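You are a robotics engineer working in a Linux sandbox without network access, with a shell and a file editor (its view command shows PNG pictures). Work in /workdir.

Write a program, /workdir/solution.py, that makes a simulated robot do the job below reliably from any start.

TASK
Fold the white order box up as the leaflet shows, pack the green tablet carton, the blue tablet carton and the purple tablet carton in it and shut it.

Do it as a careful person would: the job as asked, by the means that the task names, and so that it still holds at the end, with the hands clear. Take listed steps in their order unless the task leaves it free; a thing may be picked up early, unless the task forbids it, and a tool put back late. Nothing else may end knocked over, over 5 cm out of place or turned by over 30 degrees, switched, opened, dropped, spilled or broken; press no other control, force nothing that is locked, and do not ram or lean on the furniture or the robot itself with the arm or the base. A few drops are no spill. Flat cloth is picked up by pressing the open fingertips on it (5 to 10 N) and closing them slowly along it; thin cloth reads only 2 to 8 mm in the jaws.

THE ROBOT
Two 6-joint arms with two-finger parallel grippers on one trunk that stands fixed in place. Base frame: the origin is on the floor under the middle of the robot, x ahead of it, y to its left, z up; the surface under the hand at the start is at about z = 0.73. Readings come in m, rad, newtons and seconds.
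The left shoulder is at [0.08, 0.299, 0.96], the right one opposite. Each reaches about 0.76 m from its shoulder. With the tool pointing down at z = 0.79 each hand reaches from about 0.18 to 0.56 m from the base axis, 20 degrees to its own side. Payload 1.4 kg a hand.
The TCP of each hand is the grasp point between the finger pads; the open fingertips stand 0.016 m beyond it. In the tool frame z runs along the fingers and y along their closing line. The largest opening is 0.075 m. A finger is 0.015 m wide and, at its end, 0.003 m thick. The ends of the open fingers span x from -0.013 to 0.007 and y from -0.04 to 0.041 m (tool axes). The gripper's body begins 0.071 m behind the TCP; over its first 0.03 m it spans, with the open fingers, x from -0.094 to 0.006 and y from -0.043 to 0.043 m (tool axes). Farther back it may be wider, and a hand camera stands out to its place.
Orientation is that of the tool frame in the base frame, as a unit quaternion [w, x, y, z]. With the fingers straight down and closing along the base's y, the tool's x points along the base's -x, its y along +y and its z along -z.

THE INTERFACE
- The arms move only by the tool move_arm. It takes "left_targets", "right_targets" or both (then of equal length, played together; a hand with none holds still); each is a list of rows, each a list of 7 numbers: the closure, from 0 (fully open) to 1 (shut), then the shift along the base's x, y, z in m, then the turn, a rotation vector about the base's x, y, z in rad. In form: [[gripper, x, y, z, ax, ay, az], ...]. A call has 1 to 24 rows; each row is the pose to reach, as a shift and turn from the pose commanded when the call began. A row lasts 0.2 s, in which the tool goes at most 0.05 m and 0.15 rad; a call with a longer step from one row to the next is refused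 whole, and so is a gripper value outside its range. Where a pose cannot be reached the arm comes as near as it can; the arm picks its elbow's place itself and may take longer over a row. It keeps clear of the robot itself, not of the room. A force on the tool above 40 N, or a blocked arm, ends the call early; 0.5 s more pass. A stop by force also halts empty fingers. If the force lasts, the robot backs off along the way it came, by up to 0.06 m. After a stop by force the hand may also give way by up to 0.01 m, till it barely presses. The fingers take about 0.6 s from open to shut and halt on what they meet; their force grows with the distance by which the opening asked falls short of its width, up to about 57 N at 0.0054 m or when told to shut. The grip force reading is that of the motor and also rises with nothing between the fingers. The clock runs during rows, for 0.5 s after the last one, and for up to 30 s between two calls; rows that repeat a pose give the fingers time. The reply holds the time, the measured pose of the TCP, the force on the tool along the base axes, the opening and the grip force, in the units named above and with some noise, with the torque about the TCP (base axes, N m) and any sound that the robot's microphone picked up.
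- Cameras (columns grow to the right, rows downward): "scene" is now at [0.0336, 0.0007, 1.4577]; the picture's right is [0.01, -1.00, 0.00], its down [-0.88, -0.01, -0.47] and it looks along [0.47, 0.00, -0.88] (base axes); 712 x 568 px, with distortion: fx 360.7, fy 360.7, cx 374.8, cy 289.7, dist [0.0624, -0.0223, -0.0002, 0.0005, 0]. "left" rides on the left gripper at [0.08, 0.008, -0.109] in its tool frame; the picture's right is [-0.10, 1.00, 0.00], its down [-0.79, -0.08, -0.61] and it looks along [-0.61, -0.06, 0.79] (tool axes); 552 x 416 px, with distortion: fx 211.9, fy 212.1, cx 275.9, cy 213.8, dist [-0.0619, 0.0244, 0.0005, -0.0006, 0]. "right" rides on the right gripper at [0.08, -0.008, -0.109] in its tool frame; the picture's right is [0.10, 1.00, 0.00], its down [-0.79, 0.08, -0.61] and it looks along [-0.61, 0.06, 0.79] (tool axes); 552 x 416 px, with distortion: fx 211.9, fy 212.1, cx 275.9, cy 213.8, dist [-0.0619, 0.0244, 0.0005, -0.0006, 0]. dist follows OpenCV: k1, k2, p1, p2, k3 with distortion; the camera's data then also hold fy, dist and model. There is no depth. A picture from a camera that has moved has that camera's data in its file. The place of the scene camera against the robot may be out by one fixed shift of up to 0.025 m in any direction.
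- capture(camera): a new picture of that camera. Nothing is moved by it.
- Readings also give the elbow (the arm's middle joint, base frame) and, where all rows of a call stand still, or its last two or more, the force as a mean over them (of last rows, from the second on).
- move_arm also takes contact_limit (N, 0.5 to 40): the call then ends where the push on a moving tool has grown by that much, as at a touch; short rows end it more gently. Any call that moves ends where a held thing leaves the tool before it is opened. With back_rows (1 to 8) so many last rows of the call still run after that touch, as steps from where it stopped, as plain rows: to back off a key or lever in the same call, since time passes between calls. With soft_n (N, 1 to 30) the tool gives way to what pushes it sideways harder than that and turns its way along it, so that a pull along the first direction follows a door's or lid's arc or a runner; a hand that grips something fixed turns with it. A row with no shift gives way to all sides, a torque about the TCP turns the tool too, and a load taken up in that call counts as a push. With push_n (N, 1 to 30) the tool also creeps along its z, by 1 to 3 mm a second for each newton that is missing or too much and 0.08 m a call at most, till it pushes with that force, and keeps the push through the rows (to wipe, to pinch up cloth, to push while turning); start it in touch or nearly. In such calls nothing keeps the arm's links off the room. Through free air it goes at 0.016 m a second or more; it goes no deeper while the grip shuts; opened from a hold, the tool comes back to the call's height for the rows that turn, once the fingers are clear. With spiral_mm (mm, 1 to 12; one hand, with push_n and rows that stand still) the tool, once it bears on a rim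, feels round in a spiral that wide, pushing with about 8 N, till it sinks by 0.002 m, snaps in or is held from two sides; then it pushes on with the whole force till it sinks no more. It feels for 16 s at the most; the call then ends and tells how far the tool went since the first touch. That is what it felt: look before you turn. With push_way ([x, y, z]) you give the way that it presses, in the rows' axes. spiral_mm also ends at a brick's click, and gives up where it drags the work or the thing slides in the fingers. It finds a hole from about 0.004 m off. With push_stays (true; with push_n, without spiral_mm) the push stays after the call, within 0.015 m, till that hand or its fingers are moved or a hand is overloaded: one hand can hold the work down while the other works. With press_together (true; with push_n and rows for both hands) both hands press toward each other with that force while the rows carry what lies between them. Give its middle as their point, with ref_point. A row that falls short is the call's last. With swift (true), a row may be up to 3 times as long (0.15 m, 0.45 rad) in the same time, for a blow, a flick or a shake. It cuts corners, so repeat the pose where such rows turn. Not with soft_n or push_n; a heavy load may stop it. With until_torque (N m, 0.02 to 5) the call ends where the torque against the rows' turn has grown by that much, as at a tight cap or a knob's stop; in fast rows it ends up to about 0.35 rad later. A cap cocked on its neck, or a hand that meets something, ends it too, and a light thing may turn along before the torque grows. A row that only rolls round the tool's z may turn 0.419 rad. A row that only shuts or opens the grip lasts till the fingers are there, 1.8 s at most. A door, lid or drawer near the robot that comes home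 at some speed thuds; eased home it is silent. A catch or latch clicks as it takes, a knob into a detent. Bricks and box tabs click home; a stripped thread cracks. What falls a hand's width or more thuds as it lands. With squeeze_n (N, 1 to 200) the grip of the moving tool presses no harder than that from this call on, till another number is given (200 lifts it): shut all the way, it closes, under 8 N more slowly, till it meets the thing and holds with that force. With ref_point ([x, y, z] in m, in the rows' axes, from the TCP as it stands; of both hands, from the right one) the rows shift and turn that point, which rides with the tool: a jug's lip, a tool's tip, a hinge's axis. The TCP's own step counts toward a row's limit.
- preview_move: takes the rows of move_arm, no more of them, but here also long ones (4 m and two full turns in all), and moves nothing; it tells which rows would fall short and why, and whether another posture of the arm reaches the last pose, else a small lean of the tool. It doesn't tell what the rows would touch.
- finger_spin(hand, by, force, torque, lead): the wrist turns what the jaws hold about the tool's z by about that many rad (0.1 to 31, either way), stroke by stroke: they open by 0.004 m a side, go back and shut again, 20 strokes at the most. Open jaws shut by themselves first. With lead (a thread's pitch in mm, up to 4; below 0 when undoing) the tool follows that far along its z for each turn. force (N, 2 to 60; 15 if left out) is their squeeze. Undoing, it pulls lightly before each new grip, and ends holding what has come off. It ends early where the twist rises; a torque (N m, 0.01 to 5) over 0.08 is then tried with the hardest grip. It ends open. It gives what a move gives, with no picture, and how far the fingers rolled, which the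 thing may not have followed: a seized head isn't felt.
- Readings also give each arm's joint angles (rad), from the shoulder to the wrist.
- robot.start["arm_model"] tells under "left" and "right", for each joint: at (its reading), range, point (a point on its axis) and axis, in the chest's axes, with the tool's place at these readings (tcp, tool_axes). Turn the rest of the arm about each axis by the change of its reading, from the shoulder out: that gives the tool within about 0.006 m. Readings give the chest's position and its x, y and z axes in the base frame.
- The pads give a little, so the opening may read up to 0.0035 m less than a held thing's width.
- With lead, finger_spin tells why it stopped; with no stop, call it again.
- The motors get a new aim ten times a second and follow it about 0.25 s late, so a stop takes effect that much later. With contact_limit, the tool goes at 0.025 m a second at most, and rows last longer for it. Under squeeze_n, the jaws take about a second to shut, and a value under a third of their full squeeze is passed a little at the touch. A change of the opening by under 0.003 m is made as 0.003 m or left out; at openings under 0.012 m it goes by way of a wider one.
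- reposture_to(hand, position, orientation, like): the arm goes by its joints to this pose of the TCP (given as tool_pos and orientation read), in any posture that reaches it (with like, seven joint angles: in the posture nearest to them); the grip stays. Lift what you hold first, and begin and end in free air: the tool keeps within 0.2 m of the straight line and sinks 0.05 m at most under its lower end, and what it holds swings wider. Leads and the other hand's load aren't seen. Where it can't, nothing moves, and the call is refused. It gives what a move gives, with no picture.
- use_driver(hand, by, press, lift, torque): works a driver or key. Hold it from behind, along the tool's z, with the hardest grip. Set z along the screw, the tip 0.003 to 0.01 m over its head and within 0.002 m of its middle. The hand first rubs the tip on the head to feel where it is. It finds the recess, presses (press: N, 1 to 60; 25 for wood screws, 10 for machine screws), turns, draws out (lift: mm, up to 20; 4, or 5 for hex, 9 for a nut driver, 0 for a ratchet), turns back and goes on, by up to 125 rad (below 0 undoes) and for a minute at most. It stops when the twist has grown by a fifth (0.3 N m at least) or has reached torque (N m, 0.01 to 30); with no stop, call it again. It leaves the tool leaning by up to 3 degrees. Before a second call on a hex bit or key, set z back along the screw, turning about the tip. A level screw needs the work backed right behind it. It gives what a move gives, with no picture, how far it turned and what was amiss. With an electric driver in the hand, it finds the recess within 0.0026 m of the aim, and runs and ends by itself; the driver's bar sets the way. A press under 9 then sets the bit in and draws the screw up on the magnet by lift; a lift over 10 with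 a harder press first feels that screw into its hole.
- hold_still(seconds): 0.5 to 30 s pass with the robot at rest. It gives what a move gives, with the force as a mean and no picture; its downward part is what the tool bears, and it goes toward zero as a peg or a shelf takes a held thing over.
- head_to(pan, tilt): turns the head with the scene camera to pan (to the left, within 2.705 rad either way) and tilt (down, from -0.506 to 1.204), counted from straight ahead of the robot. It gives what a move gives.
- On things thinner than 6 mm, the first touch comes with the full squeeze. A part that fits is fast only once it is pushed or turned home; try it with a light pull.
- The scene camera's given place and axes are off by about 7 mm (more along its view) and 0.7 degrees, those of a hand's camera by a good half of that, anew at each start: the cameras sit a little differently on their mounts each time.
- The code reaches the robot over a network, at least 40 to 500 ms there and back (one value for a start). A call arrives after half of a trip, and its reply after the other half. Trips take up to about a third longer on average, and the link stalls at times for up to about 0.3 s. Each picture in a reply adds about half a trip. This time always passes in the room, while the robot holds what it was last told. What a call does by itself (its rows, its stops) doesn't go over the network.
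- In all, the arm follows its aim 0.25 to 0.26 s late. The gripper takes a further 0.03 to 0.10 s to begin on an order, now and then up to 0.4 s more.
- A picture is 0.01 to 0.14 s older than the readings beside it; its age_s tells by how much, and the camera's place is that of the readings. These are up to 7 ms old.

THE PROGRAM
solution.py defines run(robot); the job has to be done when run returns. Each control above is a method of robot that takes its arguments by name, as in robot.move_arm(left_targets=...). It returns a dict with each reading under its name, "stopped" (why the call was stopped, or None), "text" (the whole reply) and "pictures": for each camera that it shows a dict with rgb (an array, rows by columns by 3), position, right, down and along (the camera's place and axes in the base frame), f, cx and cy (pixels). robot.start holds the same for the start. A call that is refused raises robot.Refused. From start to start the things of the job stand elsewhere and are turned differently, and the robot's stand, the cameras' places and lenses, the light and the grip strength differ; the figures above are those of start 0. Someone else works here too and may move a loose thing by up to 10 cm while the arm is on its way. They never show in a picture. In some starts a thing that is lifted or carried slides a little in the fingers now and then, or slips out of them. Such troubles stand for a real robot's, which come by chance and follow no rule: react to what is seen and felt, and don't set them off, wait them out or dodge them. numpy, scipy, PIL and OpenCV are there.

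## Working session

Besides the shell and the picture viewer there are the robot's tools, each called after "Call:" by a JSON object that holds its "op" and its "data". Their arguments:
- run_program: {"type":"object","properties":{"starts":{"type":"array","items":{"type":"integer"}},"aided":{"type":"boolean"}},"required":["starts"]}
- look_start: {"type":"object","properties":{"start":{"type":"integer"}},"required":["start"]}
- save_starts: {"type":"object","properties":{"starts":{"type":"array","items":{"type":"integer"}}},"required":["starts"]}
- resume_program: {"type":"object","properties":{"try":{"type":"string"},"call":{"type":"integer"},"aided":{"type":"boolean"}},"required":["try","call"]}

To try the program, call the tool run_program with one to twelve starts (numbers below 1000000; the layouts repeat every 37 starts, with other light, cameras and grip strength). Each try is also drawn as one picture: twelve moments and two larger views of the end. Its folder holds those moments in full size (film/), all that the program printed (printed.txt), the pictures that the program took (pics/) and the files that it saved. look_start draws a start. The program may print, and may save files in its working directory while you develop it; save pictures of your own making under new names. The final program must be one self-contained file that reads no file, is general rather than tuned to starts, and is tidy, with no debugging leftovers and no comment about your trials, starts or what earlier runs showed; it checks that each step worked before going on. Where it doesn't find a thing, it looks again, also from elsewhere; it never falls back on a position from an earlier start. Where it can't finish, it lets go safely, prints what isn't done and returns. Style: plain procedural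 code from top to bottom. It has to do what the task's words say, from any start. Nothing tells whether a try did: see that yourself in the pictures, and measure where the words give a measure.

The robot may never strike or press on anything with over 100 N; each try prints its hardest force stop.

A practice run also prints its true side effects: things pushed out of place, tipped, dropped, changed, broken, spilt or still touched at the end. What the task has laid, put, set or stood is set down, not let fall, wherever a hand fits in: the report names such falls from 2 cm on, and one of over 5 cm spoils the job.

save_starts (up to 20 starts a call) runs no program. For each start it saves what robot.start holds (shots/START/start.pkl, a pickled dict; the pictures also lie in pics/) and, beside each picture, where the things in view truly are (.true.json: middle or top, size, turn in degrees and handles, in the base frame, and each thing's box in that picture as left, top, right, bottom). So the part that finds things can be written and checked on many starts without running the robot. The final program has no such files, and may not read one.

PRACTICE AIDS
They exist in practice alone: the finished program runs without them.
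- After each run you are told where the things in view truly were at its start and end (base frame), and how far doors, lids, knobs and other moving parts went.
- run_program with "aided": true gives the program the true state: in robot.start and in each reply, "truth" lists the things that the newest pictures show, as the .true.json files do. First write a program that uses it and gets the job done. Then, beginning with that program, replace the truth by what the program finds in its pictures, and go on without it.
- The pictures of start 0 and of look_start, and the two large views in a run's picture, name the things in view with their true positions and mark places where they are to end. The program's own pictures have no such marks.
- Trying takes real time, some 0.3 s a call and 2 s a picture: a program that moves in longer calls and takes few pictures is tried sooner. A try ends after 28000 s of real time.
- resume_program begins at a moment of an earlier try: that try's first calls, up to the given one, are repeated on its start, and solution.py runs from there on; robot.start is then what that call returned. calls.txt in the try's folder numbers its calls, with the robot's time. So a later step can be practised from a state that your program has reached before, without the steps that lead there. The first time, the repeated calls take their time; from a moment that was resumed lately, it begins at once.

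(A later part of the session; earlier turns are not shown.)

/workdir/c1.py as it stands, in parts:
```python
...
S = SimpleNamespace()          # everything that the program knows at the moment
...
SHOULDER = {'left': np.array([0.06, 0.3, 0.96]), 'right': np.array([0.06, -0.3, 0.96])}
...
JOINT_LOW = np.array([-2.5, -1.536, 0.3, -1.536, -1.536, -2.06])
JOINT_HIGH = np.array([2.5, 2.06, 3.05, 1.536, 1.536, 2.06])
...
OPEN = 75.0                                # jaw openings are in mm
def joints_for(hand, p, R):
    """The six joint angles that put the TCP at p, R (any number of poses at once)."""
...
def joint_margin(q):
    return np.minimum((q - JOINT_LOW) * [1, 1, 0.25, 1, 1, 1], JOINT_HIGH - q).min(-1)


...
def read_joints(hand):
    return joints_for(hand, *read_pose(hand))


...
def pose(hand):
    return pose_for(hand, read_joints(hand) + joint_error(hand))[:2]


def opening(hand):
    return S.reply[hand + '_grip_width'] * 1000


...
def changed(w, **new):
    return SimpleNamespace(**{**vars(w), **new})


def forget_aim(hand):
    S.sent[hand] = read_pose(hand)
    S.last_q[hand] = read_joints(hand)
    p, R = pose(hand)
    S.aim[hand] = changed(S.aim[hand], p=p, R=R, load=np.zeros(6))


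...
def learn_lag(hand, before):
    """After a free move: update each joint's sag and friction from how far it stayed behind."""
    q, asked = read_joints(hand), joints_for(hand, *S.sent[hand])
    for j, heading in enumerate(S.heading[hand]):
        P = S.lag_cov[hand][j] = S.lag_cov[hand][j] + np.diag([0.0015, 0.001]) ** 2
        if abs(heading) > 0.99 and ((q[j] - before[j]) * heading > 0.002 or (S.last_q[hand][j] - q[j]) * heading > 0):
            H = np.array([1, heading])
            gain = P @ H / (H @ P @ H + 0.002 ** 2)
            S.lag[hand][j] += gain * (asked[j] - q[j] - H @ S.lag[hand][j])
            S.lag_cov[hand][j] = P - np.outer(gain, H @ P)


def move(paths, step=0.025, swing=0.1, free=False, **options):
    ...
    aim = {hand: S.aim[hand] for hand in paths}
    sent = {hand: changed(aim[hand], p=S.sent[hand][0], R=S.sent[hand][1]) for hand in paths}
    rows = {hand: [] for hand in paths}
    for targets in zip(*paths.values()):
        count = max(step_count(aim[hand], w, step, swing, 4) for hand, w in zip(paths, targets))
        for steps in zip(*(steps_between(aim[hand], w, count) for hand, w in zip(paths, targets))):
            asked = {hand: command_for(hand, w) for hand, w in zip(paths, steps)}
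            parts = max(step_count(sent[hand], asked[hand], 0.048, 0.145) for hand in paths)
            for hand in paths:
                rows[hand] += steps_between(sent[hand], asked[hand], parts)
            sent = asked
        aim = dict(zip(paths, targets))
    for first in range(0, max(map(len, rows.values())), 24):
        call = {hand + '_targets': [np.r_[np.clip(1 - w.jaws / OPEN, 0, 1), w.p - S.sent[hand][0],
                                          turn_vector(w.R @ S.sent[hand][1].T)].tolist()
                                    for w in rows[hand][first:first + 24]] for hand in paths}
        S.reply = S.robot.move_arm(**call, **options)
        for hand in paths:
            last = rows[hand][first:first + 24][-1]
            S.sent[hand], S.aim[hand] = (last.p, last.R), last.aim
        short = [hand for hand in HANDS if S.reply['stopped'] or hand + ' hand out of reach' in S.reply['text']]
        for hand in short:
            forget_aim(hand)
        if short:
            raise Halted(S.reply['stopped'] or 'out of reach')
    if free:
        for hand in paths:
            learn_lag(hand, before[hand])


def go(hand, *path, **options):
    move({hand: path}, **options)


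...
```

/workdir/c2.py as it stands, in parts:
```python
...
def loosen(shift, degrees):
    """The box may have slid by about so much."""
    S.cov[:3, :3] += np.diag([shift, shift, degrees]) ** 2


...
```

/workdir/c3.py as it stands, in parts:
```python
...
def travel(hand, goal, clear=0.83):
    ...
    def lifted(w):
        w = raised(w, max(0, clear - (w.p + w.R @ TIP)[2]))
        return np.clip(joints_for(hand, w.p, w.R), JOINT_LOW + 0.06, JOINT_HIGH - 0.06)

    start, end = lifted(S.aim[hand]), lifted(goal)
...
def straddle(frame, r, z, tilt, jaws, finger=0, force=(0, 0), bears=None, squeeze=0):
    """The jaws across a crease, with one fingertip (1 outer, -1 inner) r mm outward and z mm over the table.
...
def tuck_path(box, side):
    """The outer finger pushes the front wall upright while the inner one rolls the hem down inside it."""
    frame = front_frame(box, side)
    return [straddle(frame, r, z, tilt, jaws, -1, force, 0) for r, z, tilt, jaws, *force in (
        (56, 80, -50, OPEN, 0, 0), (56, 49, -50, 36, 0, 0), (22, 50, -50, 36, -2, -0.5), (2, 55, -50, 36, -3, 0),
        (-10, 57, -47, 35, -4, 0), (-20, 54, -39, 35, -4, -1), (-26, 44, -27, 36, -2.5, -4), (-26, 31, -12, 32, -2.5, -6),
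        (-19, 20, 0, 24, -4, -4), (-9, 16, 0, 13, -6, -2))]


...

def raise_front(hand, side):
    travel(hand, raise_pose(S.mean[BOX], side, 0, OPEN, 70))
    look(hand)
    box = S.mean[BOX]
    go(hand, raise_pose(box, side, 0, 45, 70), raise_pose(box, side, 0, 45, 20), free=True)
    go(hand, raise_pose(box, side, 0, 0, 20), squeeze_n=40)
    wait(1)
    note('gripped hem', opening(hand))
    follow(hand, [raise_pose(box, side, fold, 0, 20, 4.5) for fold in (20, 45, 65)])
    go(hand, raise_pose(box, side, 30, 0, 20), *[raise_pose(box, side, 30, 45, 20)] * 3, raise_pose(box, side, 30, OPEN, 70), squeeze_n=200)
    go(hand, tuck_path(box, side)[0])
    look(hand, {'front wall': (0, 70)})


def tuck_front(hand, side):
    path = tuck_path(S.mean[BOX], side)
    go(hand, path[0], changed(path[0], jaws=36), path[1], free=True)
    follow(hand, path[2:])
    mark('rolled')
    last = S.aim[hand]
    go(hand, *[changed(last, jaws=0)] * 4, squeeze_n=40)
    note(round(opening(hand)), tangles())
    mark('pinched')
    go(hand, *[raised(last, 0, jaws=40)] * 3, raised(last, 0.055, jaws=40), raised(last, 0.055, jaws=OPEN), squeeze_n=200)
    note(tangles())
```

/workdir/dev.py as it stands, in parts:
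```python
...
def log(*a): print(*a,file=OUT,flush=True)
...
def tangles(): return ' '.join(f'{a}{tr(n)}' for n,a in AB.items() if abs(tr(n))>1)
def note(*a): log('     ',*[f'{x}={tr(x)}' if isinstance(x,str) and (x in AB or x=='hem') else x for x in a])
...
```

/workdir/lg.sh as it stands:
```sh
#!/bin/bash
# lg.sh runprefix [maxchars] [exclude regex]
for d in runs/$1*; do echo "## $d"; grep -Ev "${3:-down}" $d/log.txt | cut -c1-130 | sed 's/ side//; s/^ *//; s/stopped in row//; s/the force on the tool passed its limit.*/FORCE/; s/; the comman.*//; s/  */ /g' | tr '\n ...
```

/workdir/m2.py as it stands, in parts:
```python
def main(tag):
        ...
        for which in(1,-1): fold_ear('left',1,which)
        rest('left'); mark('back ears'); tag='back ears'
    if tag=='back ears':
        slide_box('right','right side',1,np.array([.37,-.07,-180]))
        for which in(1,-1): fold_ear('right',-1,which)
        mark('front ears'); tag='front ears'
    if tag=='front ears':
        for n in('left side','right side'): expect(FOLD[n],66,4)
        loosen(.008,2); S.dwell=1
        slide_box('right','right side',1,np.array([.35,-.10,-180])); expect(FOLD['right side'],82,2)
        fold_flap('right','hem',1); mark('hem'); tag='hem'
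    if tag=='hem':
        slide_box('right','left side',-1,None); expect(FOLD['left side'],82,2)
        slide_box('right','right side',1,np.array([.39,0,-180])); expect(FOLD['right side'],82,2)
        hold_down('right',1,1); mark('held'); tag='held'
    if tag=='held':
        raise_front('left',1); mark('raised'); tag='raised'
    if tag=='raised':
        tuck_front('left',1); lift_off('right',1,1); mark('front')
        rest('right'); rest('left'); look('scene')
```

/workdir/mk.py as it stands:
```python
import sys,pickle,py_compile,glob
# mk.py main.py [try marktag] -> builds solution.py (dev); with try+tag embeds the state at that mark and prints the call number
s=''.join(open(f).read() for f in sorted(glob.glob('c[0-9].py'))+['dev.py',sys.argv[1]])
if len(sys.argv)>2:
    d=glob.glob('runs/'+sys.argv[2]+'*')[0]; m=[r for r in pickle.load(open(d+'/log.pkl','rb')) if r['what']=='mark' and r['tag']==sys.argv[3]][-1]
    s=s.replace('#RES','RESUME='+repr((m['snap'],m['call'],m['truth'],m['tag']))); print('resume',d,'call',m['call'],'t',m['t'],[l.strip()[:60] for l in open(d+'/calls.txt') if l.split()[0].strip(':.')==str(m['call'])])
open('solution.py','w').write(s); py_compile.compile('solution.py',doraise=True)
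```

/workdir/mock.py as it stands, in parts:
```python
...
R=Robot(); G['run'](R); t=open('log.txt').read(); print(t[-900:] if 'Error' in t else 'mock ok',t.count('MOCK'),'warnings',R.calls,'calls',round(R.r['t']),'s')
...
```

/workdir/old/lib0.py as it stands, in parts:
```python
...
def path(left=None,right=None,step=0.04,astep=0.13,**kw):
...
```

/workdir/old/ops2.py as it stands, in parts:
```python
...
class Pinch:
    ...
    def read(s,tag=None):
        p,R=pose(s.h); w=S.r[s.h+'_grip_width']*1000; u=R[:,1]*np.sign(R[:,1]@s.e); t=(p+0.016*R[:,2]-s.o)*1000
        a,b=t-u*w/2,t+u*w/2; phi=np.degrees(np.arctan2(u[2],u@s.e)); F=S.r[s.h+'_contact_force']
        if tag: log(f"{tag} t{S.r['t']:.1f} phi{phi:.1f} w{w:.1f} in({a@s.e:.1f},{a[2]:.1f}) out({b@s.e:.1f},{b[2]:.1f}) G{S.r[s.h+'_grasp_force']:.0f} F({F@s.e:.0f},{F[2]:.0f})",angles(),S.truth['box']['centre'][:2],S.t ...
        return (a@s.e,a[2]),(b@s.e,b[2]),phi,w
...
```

Call:
{"op": "resume_program", "data": {"try": "039_start4", "call": 285, "aided": true}}

```text
start 4: the program ran to its end; ended at 452 s after 1 calls; force stops 0; side effects: none; picture: runs/040_start4/film.png
truly, at the start (base frame, m): white order box middle [0.359, 0.01, 0.731], turned -93.0 degrees; green tablet carton middle [0.303, 0.261, 0.738], turned -142.0 degrees; white order box inside top [0.361, 0.01, 0.733], turned -93.0 degrees; blue tablet carton middle [0.516, 0.186, 0.738], turned -15.0 degrees; purple tablet carton middle [0.472, -0.189, 0.738], turned 132.0 degrees; white order box right front ear middle [0.275, -0.093, 0.731], turned to -0.0 degrees (shut 90.0, open 0.0); white order box right side middle [0.354, -0.097, 0.731], turned to 0.0 degrees (shut 90.0, open 0.0); white order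 box right back ear middle [0.43, -0.1, 0.731], turned to 0.0 degrees (shut 90.0, open 0.0); white order box front wall middle [0.282, 0.014, 0.731], turned to -0.0 degrees (shut 90.0, open 0.0); white order box wall top middle [0.258, 0.015, 0.731], turned to -0.0 degrees (shut 90.0, open 0.0); white order box inner wall middle [0.234, 0.016, 0.731], turned to 0.0 degrees (shut 90.0, open 0.0); white order box back wall middle [0.436, 0.006, 0.731], turned to -0.0 degrees (shut 90.0, open 0.0); white order box left front ear middle [0.286, 0.121, 0.731], turned to -0.0 degrees (shut 90.0, open 0.0); white order box left side middle [0.364, 0.117, 0.731], turned to 0.0 degrees (shut 90.0, open 0.0); white order box right lid wing middle [0.506, -0.094, 0.731], turned to 0.0 degrees (shut 90.0, open 0.0); white order box lid middle [0.508, 0.003, 0.731], turned to -0.0 degrees (shut 90.0, open 0.0)
truly, at the end (base frame, m): white order box middle [0.384, -0.067, 0.731], turned -177.0 degrees; green tablet carton middle [0.303, 0.261, 0.738], turned -142.0 degrees; white order box inside top [0.384, -0.069, 0.733], turned -177.0 degrees; blue tablet carton middle [0.516, 0.186, 0.738], turned -15.0 degrees; purple tablet carton middle [0.5, -0.296, 0.738], turned 163.0 degrees; white order box left front ear middle [0.453, -0.011, 0.76], turned to 90.5 degrees (shut 90.0, open 0.0); white order box wall top middle [0.379, 0.034, 0.732], turned to 0.9 degrees (shut 90.0, open 0.0); white order box front wall middle [0.38, 0.01, 0.732], turned to 0.0 degrees (shut 90.0, open 0.0); white order box inner wall middle [0.378, 0.057, 0.732], turned to 0.0 degrees (shut 90.0, open 0.0); white order box left side middle [0.479, -0.063, 0.75], turned to 66.7 degrees (shut 90.0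, open 0.0); white order box right front ear middle [0.31, -0.013, 0.76], turned to 79.6 degrees (shut 90.0, open 0.0); white order box left back ear middle [0.46, -0.117, 0.759], turned to 88.5 degrees (shut 90.0, open 0.0); white order box right side middle [0.29, -0.072, 0.75], turned to 65.9 degrees (shut 90.0, open 0.0); white order box back wall middle [0.388, -0.145, 0.732], turned to 0.0 degrees (shut 90.0, open 0.0); white order box right back ear middle [0.314, -0.125, 0.76], turned to 88.3 degrees (shut 90.0, open 0.0); white order box left lid wing middle [0.489, -0.214, 0.732], turned to 0.3 degrees (shut 90.0, open 0.0)
truly, parts that move: white order box right front ear turns from 90 (shut) to 0 (open) degrees: -0 at the start, -0 to 157.5 on the way, 79.6 at the end; white order box right side turns from 90 (shut) to 0 (open) degrees: 0 at the start, 0 to 92.2 on the way, 65.9 at the end; white order box right back ear turns from 90 (shut) to 0 (open) degrees: 0 at the start, 0 to 172 on the way, 88.3 at the end; white order box front wall turns from 90 (shut) to 0 (open) degrees: -0 at the start, -0.1 to 0.4 on the way, 0 at the end; white order box wall top turns from 90 (shut) to 0 (open) degrees: -0 at the start, -0.1 to 0.9 on the way, 0.9 at the end; white order box inner wall turns from 90 (shut) to 0 (open) degrees: 0 at the start, 0 to 0 on the way, 0 at the end; white order box back wall turns from 90 (shut) to 0 (open) degrees: -0 at the start, -0.2 to 0.7 on the way, 0 at the end; white order box left front ear turns from 90 (shut) to 0 (open) degrees: -0 at the start, -0 to 172 on the way, 90.5 at the end
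```

```bash
cd /workdir && ./lg.sh 040 6500 'down|ear=' | sed 's/[RL]be[0-9/]* //g'
```

```text
## runs/040_start4
!! 286 452.4 ['right hand out of reach, approached as far as the arm can: row 1 (row 1: joint 4 at its end (1 is at the should|Error move:228 < go:235 < travel:659 < slide_box:831 < main:1023 < run:1001 Halted('out of reach')|END 452.4 Rs66 Ls67 Rfe80 Lfe90 Lbe88|
```

```bash
cd /workdir && python3 - <<'E'
import pickle,numpy as np
exec(open('c1.py').read())
np.set_printoptions(precision=3,suppress=True,linewidth=200)
L=pickle.load(open('runs/039_start4/log.pkl','rb'))
ms=[r for r in L if r['what']=='move_arm'][-3:]
for r in ms:
    print(r['call'],r['right_joint angles'],r['right_tool_pos']); 
print(ms[-1]['text'][:900]); print(np.array(ms[-1]['args']['right_targets'])[:3])
m=[r for r in L if r['what']=='mark'][-1]; d=pickle.loads(m['snap']); print(joints_for('right',*d['sent']['right']), d['mean'][35:47], d['lag']['right'].T)
E
```

```text
282 [0.689, 1.347, 0.0, 0.564, 1.239, 1.672, 0.028] [0.4417, -0.0053, 0.7534]
283 [0.798, 1.248, 0.0, 0.654, 1.25, 1.653, -0.967] [0.4411, 0.0189, 0.7848]
286 [0.803, 1.325, 0.0, 0.351, 1.52, 1.653, -0.984] [0.4354, 0.0166, 0.8228]
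t: 452.9
left_tool_pos: [0.2746, 0.3802, 0.9264]
left_orientation: [0.007, -0.134, 0.991, 0.001]
left_contact_force: [1.1, 0.9, 1.1]
left_ft_torque: [0.01, 0.02, 0.0]
left_grip_width: 0.0746
left_grasp_force: 0.0
left_joint angles: [-0.344, 0.014, 0.0, 2.023, 1.089, 1.569, -0.075]
left_elbow: [0.082, 0.3079, 1.224]
right_tool_pos: [0.4354, 0.0166, 0.8228]
right_orientation: [0.032, 0.779, -0.625, 0.038]
right_contact_force: [-1.0, -1.5, 0.3]
right_ft_torque: [0.02, -0.02, 0.04]
right_grip_width: 0.075
right_grasp_force: 0.1
right_joint angles: [0.803, 1.325, 0.0, 0.351, 1.52, 1.653, -0.984]
right_elbow: [0.252, -0.1011, 1.024]
right hand out of reach, approached as far as the arm can: row 1 (row 1: joint 4 at its end (1 is at the shoulder); short by 0.006 m and 0.017 rad)
right joints allow a turn about the tool's z of: [0.0, -1.047]
chest position: [-0.0001, -0.0, 0.9599]
chest axes: [[
[[ 0.    -0.012 -0.006  0.046 -0.044  0.058 -0.016]
 [ 0.    -0.019 -0.01   0.016 -0.055  0.071 -0.14 ]
 [ 0.    -0.025 -0.012  0.018 -0.046  0.063 -0.264]]
[ 0.797  1.19   0.726  1.198  0.093 -1.014] [-0.001 -0.     0.002 -0.046 -0.032  0.009  0.001  0.004  0.004 -0.002 -0.003  0.003] [[-0.001 -0.041  0.079 -0.037  0.007 -0.018]
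 [ 0.004 -0.013  0.04   0.038  0.009  0.008]]
```

```bash
cd /workdir && python3 - <<'E'
s=open('c3.py').read()
s=s.replace('''        return np.clip(joints_for(hand, w.p, w.R), JOINT_LOW + 0.06, JOINT_HIGH - 0.06)
''','''        nearer = w.p + np.outer(np.arange(0, 0.3, 0.02), (SHOULDER[hand] - w.p) * [1, 1, 0])
        q = joints_for(hand, nearer, w.R[None])
        return np.clip(q[np.argmax(np.minimum(joint_margin(q), 0.1))], JOINT_LOW + 0.06, JOINT_HIGH - 0.06)
''')
open('c3.py','w').write(s)
s=open('c1.py').read()
s=s.replace('''        for hand in short:
            forget_aim(hand)
        if short:
''','''        for hand in short:
            forget_aim(hand)
        if S.reply['stopped'] or short and not free:
''')
s=s.replace('''    if free:
        for hand in paths:
            learn_lag(hand, before[hand])''','''    for hand in paths:
        if free and hand not in short and read_joints(hand)[2] > 0.8:
            learn_lag(hand, before[hand])''')
s=s.replace('''            S.lag[hand][j] += gain * (asked[j] - q[j] - H @ S.lag[hand][j])
''','''            S.lag[hand][j] = np.clip(S.lag[hand][j] + gain * (asked[j] - q[j] - H @ S.lag[hand][j]), [-0.025, 0], [0.025, 0.035])
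''')
open('c1.py','w').write(s)
s=open('m2.py').read()
s=s.replace("        loosen(.008,2); S.dwell=1\n","        loosen(.008,2); S.dwell=1; S.lag['right']=np.array([[0, f] for f in (0.004, 0.02, 0.014, 0.018, 0.012, 0.012)])\n")
open('m2.py','w').write(s)
E
python3 - <<'E'
import pickle,numpy as np,glob
np.set_printoptions(precision=3,suppress=True,linewidth=200)
for d in ['027_start13','027_start19','028_start4','034_start4']:
    m=[r for r in pickle.load(open(f'/workdir/runs/{d}/log.pkl','rb')) if r['what']=='mark'][0]; s=pickle.loads(m['snap'])
    for h in('left','right'): print(d,h,s['lag'][h].T.ravel())
E
python3 mk.py m2.py 039 'front ears'; python3 mock.py 4 | head -1
```

```text
027_start13 left [ 0.001 -0.002  0.006 -0.018  0.001 -0.003  0.006  0.016  0.018  0.016  0.016  0.014]
027_start13 right [ 0.002  0.001  0.     0.002 -0.003  0.002  0.001  0.019  0.014  0.015  0.007  0.01 ]
027_start19 left [ 0.001  0.003 -0.002  0.002  0.004  0.     0.005  0.016  0.012  0.015  0.006  0.012]
027_start19 right [-0.001  0.004  0.001  0.003  0.004 -0.001  0.005  0.024  0.011  0.016  0.014  0.011]
028_start4 left [ 0.001 -0.005  0.003 -0.005  0.     0.001 -0.     0.02   0.009  0.014  0.009  0.012]
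028_start4 right [ 0.001  0.006 -0.003  0.002 -0.004  0.     0.002  0.012  0.01   0.015  0.007  0.012]
034_start4 left [-0.     0.001 -0.005 -0.005 -0.003 -0.002  0.003  0.015  0.011  0.017  0.008  0.012]
034_start4 right [-0.003 -0.004 -0.014  0.014 -0.005 -0.002  0.005  0.029  0.016  0.028  0.018  0.011]
resume runs/039_start4 call 285 t 451.5 ['285 451.5 s capture']
mock ok 0 warnings 54 calls 101 s
```

Call:
{"op": "resume_program", "data": {"try": "039_start4", "call": 285, "aided": true}}

```text
start 4: the program ran to its end; ended at 618 s after 113 calls; force stops 0; side effects: none; picture: runs/041_start4/film.png
truly, at the start (base frame, m): white order box middle [0.359, 0.01, 0.731], turned -93.0 degrees; green tablet carton middle [0.303, 0.261, 0.738], turned -142.0 degrees; white order box inside top [0.361, 0.01, 0.733], turned -93.0 degrees; blue tablet carton middle [0.516, 0.186, 0.738], turned -15.0 degrees; purple tablet carton middle [0.472, -0.189, 0.738], turned 132.0 degrees; white order box right front ear middle [0.275, -0.093, 0.731], turned to -0.0 degrees (shut 90.0, open 0.0); white order box right side middle [0.354, -0.097, 0.731], turned to 0.0 degrees (shut 90.0, open 0.0); white order box right back ear middle [0.43, -0.1, 0.731], turned to 0.0 degrees (shut 90.0, open 0.0); white order box front wall middle [0.282, 0.014, 0.731], turned to -0.0 degrees (shut 90.0, open 0.0); white order box wall top middle [0.258, 0.015, 0.731], turned to -0.0 degrees (shut 90.0, open 0.0); white order box inner wall middle [0.234, 0.016, 0.731], turned to 0.0 degrees (shut 90.0, open 0.0); white order box back wall middle [0.436, 0.006, 0.731], turned to -0.0 degrees (shut 90.0, open 0.0); white order box left front ear middle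 [0.286, 0.121, 0.731], turned to -0.0 degrees (shut 90.0, open 0.0); white order box left side middle [0.364, 0.117, 0.731], turned to 0.0 degrees (shut 90.0, open 0.0); white order box right lid wing middle [0.506, -0.094, 0.731], turned to 0.0 degrees (shut 90.0, open 0.0); white order box lid middle [0.508, 0.003, 0.731], turned to -0.0 degrees (shut 90.0, open 0.0)
truly, at the end (base frame, m): white order box middle [0.382, -0.008, 0.731], turned 179.0 degrees; green tablet carton middle [0.303, 0.261, 0.738], turned -142.0 degrees; white order box inside top [0.382, -0.01, 0.733], turned 179.0 degrees; blue tablet carton middle [0.516, 0.186, 0.738], turned -15.0 degrees; purple tablet carton middle [0.501, -0.303, 0.738], turned 171.0 degrees; grooved post middle [0.393, -0.374, 0.794], turned -90.0 degrees; grooved post middle [0.393, -0.43, 0.794], turned -90.0 degrees; grooved post middle [0.393, -0.486, 0.794], turned -90.0 degrees; peg board middle [0.393, -0.43, 0.744], turned -90.0 degrees; white order box lid flap middle [0.38, -0.225, 0.732], turned to 0.0 degrees (shut 90.0, open 0.0); battery middle [0.503, -0.423, 0.755], turned -90.0 degrees; white order box right lid wing middle [0.284, -0.159, 0.732], turned to 0.4 degrees (shut 90.0, open 0.0); battery middle [0.503, -0.485, 0.755], turned -90.0 degrees; white order box lid middle [0.38, -0.157, 0.732], turned to -0.0 degrees (shut 90.0, open 0.0); white order box wall top middle [0.383, 0.072, 0.767], turned to 76.7 degrees (shut 90.0, open 0.0); lamp bar middle [0.576, -0.39, 0.738], turned -90.0 degrees
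truly, parts that move: white order box right front ear turns from 90 (shut) to 0 (open) degrees: -0 at the start, -0 to 115.9 on the way, 81.1 at the end; white order box right side turns from 90 (shut) to 0 (open) degrees: 0 at the start, 0 to 90.2 on the way, 82.3 at the end; white order box right back ear turns from 90 (shut) to 0 (open) degrees: 0 at the start, 0 to 88.3 on the way, 87.9 at the end; white order box front wall turns from 90 (shut) to 0 (open) degrees: -0 at the start, -2.4 to 92.9 on the way, 51.9 at the end; white order box wall top turns from 90 (shut) to 0 (open) degrees: -0 at the start, -0 to 140.4 on the way, 76.7 at the end; white order box inner wall turns from 90 (shut) to 0 (open) degrees: 0 at the start, -3.7 to 14.2 on the way, 2.6 at the end; white order box back wall turns from 90 (shut) to 0 (open) degrees: -0 at the start, -0.5 to 3.5 on the way, 0.2 at the end; white order box left front ear turns from 90 (shut) to 0 (open) degrees: -0 at the start, -0 to 117.9 on the way, 88.5 at the end
```

```bash
cd /workdir && ./lg.sh 041 6500 'down|ear=' | sed 's/[RL]be[0-9/]* //g'
```

```text
## runs/041_start4
look 288 r q0.84 err [7. 6. 0.] Rs67 Ls67 Rfe72/80 Lfe93 Lbe89|gripped right=90 2.1|look 295 r q0.68 err [6. 4. 1.] Rs67/82 Ls67 Rfe72/80 Lfe92 Lbe89|look 298 r q0.80 err [6. 5. 0.] Rs85 Ls68 Rfe72/80 Lfe92 Lbe89|!! 303 477.1 11 (right hand): the held thing left the tool|look 307 r q0.79 err [4. 7. 1.] Rs84/81 Ls68 Rfe72/80 Lfe92 wt14/20 iw6/1|tilted hem=14 top 40 lead 50 49 51 [-36. -0.4]|closed hem=14 27 26 [-34.6 -0.1]|closed hem=14 12 14 [-33.8 -0.5]|dwell hem=14|look 320 r q0.80 err [4. 6. 0.] Rs84 Ls68 Rfe73/80 Lfe91 wt12 iw2|tilted hem=72 top 40 lead 37 54 54 [-29.4 -0.5]|look 330 r q0.79 err [5. 6. 1.] Rs84 Ls68 Rfe73/80 Lfe91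 wt20/24 iw4/1|tilted hem=89 top 39 lead 55 50 48 [-36.6 -0.7]|closed hem=121 25 26 [-34.1 -1.2]|closed hem=149 12 14 [-32.6 -1. ]|dwell hem=140|look 343 r q0.80 err [5. 4. 0.] Rs84 Ls68 Rfe74/80 Lfe91 wt55/76 iw25/3|== MARK hem call 343 t 537.1 [ 0.349 -0.108 -177.718] Rs81 Ls67 Rfe80 Lfe90 wt76 iw3|look 346 r q0.83 err [7. 5. 0.] Rs83 Ls67 Rfe74/80 Lfe91 wt55/76 iw26/3|gripped left=92 2.1|look 353 r q0.66 err [8. 4. 0.] Rs83 Ls68/83 Rfe75/80 Lfe91 wt55/76 iw26/3|look 356 r q0.82 err [8. 5. 0.] Rs83 Ls84 Rfe75/80 Lfe91 wt55/76 iw26/3|gripped right=90 2.1|look 363 r q0.82 err [ 6. 6. -0.] Rs83 Ls84 Rfe75/80 Lfe91 wt56/76 iw25/3|look 366 r q0.83 err [7. 5. 0.] Rs84 Ls84 Rfe76/80 Lfe91 wt57/76 iw23/3|== MARK held call 368 t 574.0 [ 0.388 -0.004 -179.962] Rs82 Ls83 Rfe80 Lfe90 wt76 iw3|look 371 l q0.79 err [6. 3. 0.] Rs84 Ls85 Rfe77 Lfe91 wt58/76 iw23/3|gripped hem 2.1|[-2. 0. -1.] 2 [ 1. 3. -4.] Rs82 Ls83 Rfe80 Lfe90 fw16 wt64 bw2|[-2. -1. -4.] 2 [-1. 6. -3.] Rs82 Ls83 Rfe80 Lfe90 fw40 wt54 iw-2 bw4|[-2. 3. -0.] 2 [-0. 6. -3.] Rs80 Ls83 Rfe84 Lfe90 fw69 wt39 iw-4|look 381 l q0.78 err [6. 2. 1.] Rs83/80 Ls85 Rfe77 Lfe91 fw28/32 wt58 iw23/0|== MARK raised call 381 t 591.8 [ 0.388 -0.006 -180.095] Rs80 Ls83 Rfe80 Lfe90 fw32 wt60|[-2. 4. -5.] 36 [ 1. 0. -0.] Rs80 Ls83 Rfe80 Lfe90 fw37 wt81 iw2|[-3. -3. -3.] 36 [2. 5. 1.] Rs80 Ls83 Rfe80 Lfe90 fw47 wt82 iw3|[-4. 1. -9.] 36 [-1. 6. 1.] Rs78 Ls83 Rfe88 Lfe90 fw73 wt75 iw3|[ -4. 7. -10.] 36 [-0. 6. 5.] Rs80 Ls83 Rfe109 Lfe109 fw92 wt66 iw2|[ -4. 5. -13.] 35 [-1. 6. 15.] Rs81 Ls82 Rfe110 Lfe118 fw93 wt66 iw2|[ -3. 4. -16.] 32 [-1. 4. 18.] Rs82 Ls82 Rfe112 Lfe114 fw93 wt69 iw4|[ -3. 5. -24.] 24 [-1. 6. 18.] Rs84 Ls84 Rfe114 Lfe115 fw92 wt72 iw10|[ -3. 11. -28.] 13 [-0. 4. 18.] Rs86 Ls86 Rfe115 Lfe115 fw92 wt80 iw2|== MARK rolled call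 390 t 602.5 [ 0.388 -0.006 -180.095] Rs86 Ls86 Rfe115 Lfe115 fw92 wt80 iw2|0 Rs87 Ls87 Rfe116 Lfe116 fw92 wt85|== MARK pinched call 391 t 604.1 [ 0.388 -0.006 -180.095] Rs87 Ls87 Rfe116 Lfe116 fw92 wt85|Rs82 Ls83 Rfe81 Lfe88 fw52 wt77 iw3|== MARK front call 394 t 609.2 [ 0.388 -0.006 -180.095] Rs82 Ls83 Rfe81 Lfe88 fw52 wt77 iw3|look 398 s q0.72 err [5. 3. 1.] Rs83 Ls85 Rfe78/81 Lfe91 fw28/52 wt58/77 iw23/3|END 617.9 Rs82 Ls83 Rfe81 Lfe88 fw52 wt77 iw3|
```

```bash
cd /workdir
python3 - <<'E'
s=open('c3.py').read()
a=s.index("    return [straddle(frame, r, z, tilt, jaws, -1, force, 0)"); b=s.index('def raise_front')
s=s[:a]+'''    return [straddle(frame, r, z, tilt, jaws, 1, force, bears) for r, z, tilt, jaws, bears, *force in (
        (82, 50, -60, OPEN, 0, 0, 0), (80, 17, -60, 45, 0, 0, 0), (45, 16, -60, 45, -1, -2, 0), (26, 17, -60, 45, -1, -3, 0),
        (14, 20, -60, 45, 0.5, -5, 1), (5, 22, -59, 45, 1, -7, 0), (4.5, 22, -45, 44, 0, -5, -2), (4.5, 22, -30, 39, -1, -2, -6),
        (4.5, 22, -14, 33, -1, -2, -9), (4, 21, 0, 24, -1, -4, -6), (3, 18, 0, 13, 0, -6, -3))]


def follow(hand, path, exact=0):
    """Go through the waypoints one by one, each time adding to the next what the soft arm lacked at the last.

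    The first `exact` of them are gone to again while the hand is more than a few millimetres off.
    """
    offset = np.zeros(3)
    for i, w in enumerate(path):
        for _ in range(3 if i < exact else 1):
            go(hand, changed(w, p=w.p + offset), step=0.012)
            lack = w.p - pose(hand)[0]
            note((lack * 1000).round(), round(opening(hand)), np.round(S.reply[hand+'_contact_force']), tangles())
            offset = np.clip(offset + 0.6 * lack, -0.012, 0.012)
            if np.linalg.norm(lack) < 0.0035:
                break
            S.last_q[hand] = read_joints(hand)


'''+s[b:]
s=s.replace("changed(path[0], jaws=36), path[1], free=True)\n    follow(hand, path[2:])","changed(path[0], jaws=45), path[1], free=True)\n    follow(hand, path[1:], 6)")
open('c3.py','w').write(s)
s=open('m2.py').read()
s=s.replace("        tuck_front('left',1);","        log(S.lag['left'].T); tuck_front('left',1);")
open('m2.py','w').write(s)
E
python3 mk.py m2.py 041 raised; python3 mock.py 4 | head -3
```

```text
resume runs/041_start4 call 381 t 591.8 ['381 591.9 s capture']
mock ok 0 warnings 17 calls 28 s
== MARK rolled call 11 t 13.1 [   0.388   -0.006 -180.095] 
== MARK pinched call 12 t 14.6 [   0.388   -0.006 -180.095] 
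```

Call:
{"op": "resume_program", "data": {"try": "041_start4", "call": 381, "aided": true}}

```text
start 4: the program ran to its end; ended at 624 s after 24 calls; force stops 0; side effects: none; picture: runs/042_start4/film.png
truly, at the start (base frame, m): white order box middle [0.359, 0.01, 0.731], turned -93.0 degrees; green tablet carton middle [0.303, 0.261, 0.738], turned -142.0 degrees; white order box inside top [0.361, 0.01, 0.733], turned -93.0 degrees; blue tablet carton middle [0.516, 0.186, 0.738], turned -15.0 degrees; purple tablet carton middle [0.472, -0.189, 0.738], turned 132.0 degrees; white order box right front ear middle [0.275, -0.093, 0.731], turned to -0.0 degrees (shut 90.0, open 0.0); white order box right side middle [0.354, -0.097, 0.731], turned to 0.0 degrees (shut 90.0, open 0.0); white order box right back ear middle [0.43, -0.1, 0.731], turned to 0.0 degrees (shut 90.0, open 0.0); white order box front wall middle [0.282, 0.014, 0.731], turned to -0.0 degrees (shut 90.0, open 0.0); white order box wall top middle [0.258, 0.015, 0.731], turned to -0.0 degrees (shut 90.0, open 0.0); white order box inner wall middle [0.234, 0.016, 0.731], turned to 0.0 degrees (shut 90.0, open 0.0); white order box back wall middle [0.436, 0.006, 0.731], turned to -0.0 degrees (shut 90.0, open 0.0); white order box left front ear middle [0.286, 0.121, 0.731], turned to -0.0 degrees (shut 90.0, open 0.0); white order box left side middle [0.364, 0.117, 0.731], turned to 0.0 degrees (shut 90.0, open 0.0); white order box right lid wing middle [0.506, -0.094, 0.731], turned to 0.0 degrees (shut 90.0, open 0.0); white order box lid middle [0.508, 0.003, 0.731], turned to -0.0 degrees (shut 90.0, open 0.0)
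truly, at the end (base frame, m): white order box middle [0.382, -0.007, 0.731], turned 180.0 degrees; green tablet carton middle [0.303, 0.261, 0.738], turned -142.0 degrees; white order box inside top [0.382, -0.009, 0.733], turned 180.0 degrees; blue tablet carton middle [0.516, 0.186, 0.738], turned -15.0 degrees; purple tablet carton middle [0.501, -0.303, 0.738], turned 171.0 degrees; grooved post middle [0.393, -0.374, 0.794], turned -90.0 degrees; grooved post middle [0.393, -0.43, 0.794], turned -90.0 degrees; grooved post middle [0.393, -0.486, 0.794], turned -90.0 degrees; peg board middle [0.393, -0.43, 0.744], turned -90.0 degrees; white order box lid flap middle [0.381, -0.224, 0.732], turned to 0.0 degrees (shut 90.0, open 0.0); battery middle [0.503, -0.423, 0.755], turned -90.0 degrees; white order box right lid wing middle [0.285, -0.158, 0.732], turned to 0.4 degrees (shut 90.0, open 0.0); battery middle [0.503, -0.485, 0.755], turned -90.0 degrees; white order box lid middle [0.381, -0.157, 0.732], turned to -0.2 degrees (shut 90.0, open 0.0); white order box wall top middle [0.383, 0.074, 0.766], turned to 76.9 degrees (shut 90.0, open 0.0); lamp bar middle [0.576, -0.39, 0.738], turned -90.0 degrees
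truly, parts that move: white order box right front ear turns from 90 (shut) to 0 (open) degrees: -0 at the start, -0 to 108.1 on the way, 80.4 at the end; white order box right side turns from 90 (shut) to 0 (open) degrees: 0 at the start, 0 to 92 on the way, 82.3 at the end; white order box right back ear turns from 90 (shut) to 0 (open) degrees: 0 at the start, 0 to 88.3 on the way, 87.8 at the end; white order box front wall turns from 90 (shut) to 0 (open) degrees: -0 at the start, -2.4 to 90.6 on the way, 49.5 at the end; white order box wall top turns from 90 (shut) to 0 (open) degrees: -0 at the start, -0 to 140.4 on the way, 76.9 at the end; white order box inner wall turns from 90 (shut) to 0 (open) degrees: 0 at the start, -3.7 to 56.9 on the way, 27.6 at the end; white order box back wall turns from 90 (shut) to 0 (open) degrees: -0 at the start, -0.5 to 3.5 on the way, 0.2 at the end; white order box left front ear turns from 90 (shut) to 0 (open) degrees: -0 at the start, -0 to 102.3 on the way, 88.3 at the end
```

```bash
cd /workdir && ./lg.sh 042 6500 'down|ear=' | sed 's/[RL]be[0-9/]* //g' | tr '|' '\n'
```

```text
## runs/042_start4
[[ 0.0035 -0.0089 -0.0013 -0.0003 0.0005 0.0022]
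[ 0. 0.0174 0.0148 0.0262 0.0094 0.009 ]]
[-11. -0. -5.] 45 [-2. 0. 1.] Rs80 Ls83 Rfe80 Lfe90 fw32 wt60
[ 7. -1. 3.] 45 [ 0. -1. 2.] Rs80 Ls83 Rfe80 Lfe90 fw32 wt60
[-4. 0. -2.] 45 [-1. -0. 1.] Rs80 Ls83 Rfe80 Lfe90 fw32 wt60
[6. 0. 1.] 45 [ 1. 1. -1.] Rs80 Ls83 Rfe80 Lfe90 fw33 wt79 iw2
[-6. 2. -4.] 45 [-2. 1. 2.] Rs80 Ls83 Rfe80 Lfe90 fw33 wt79 iw2
[5. 0. 2.] 45 [0. 0. 2.] Rs80 Ls83 Rfe80 Lfe90 fw32 wt80 iw3
[-5. 1. -3.] 45 [-2. 1. 2.] Rs80 Ls83 Rfe80 Lfe90 fw44 wt86 iw3
[ 2. -0. 1.] 45 [ 2. 1. -0.] Rs80 Ls83 Rfe80 Lfe90 fw39 wt94 iw4
[ 2. -1. 1.] 45 [ 0. 5. -2.] Rs80 Ls83 Rfe80 Lfe90 fw56 wt86 iw3
[-2. -0. 2.] 45 [-2. 7. -3.] Rs78 Ls83 Rfe93 Lfe90 fw77 wt74 iw3
[-2. 2. 1.] 45 [ 0. 3. -0.] Rs81 Ls84 Rfe105 Lfe97 fw86 wt74 iw3
[-2. -0. 1.] 39 [0. 2. 2.] Rs90 Ls90 Rfe108 Lfe102 fw90 wt88 iw7
[-2. -2. -6.] 34 [-2. 4. 10.] Rs92 Ls91 Rfe100 Lfe96 fw86 wt95 iw11
[ -1. 2. -12.] 27 [-2. 6. 11.] Rs92 Ls91 Rfe97 Lfe95 fw86 wt88 iw30
[ -1. 4. -11.] 15 [ 2. 4. 17.] Rs90 Ls90 Rfe90 Lfe90 fw91 wt99 iw54
== MARK rolled call 397 t 609.5 [ 0.388 -0.006 -180.095] Rs90 Ls90 Rfe90 Lfe90 fw91 wt99 iw54
14 Rs90 Ls90 Rfe90 Lfe90 fw90 wt98 iw57
== MARK pinched call 398 t 610.8 [ 0.388 -0.006 -180.095] Rs90 Ls90 Rfe90 Lfe90 fw90 wt98 iw57
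Rs82 Ls83 Rfe80 Lfe88 fw50 wt77 iw28
== MARK front call 401 t 616.0 [ 0.388 -0.006 -180.095] Rs82 Ls83 Rfe80 Lfe88 fw50 wt77 iw28
look 405 s q0.68 err [ 6. 2. -0.] Rs83 Ls85 Rfe77 Lfe91 fw28/50 wt58/77 iw23/28
END 624.4 Rs82 Ls83 Rfe80 Lfe88 fw50 wt77 iw28
```

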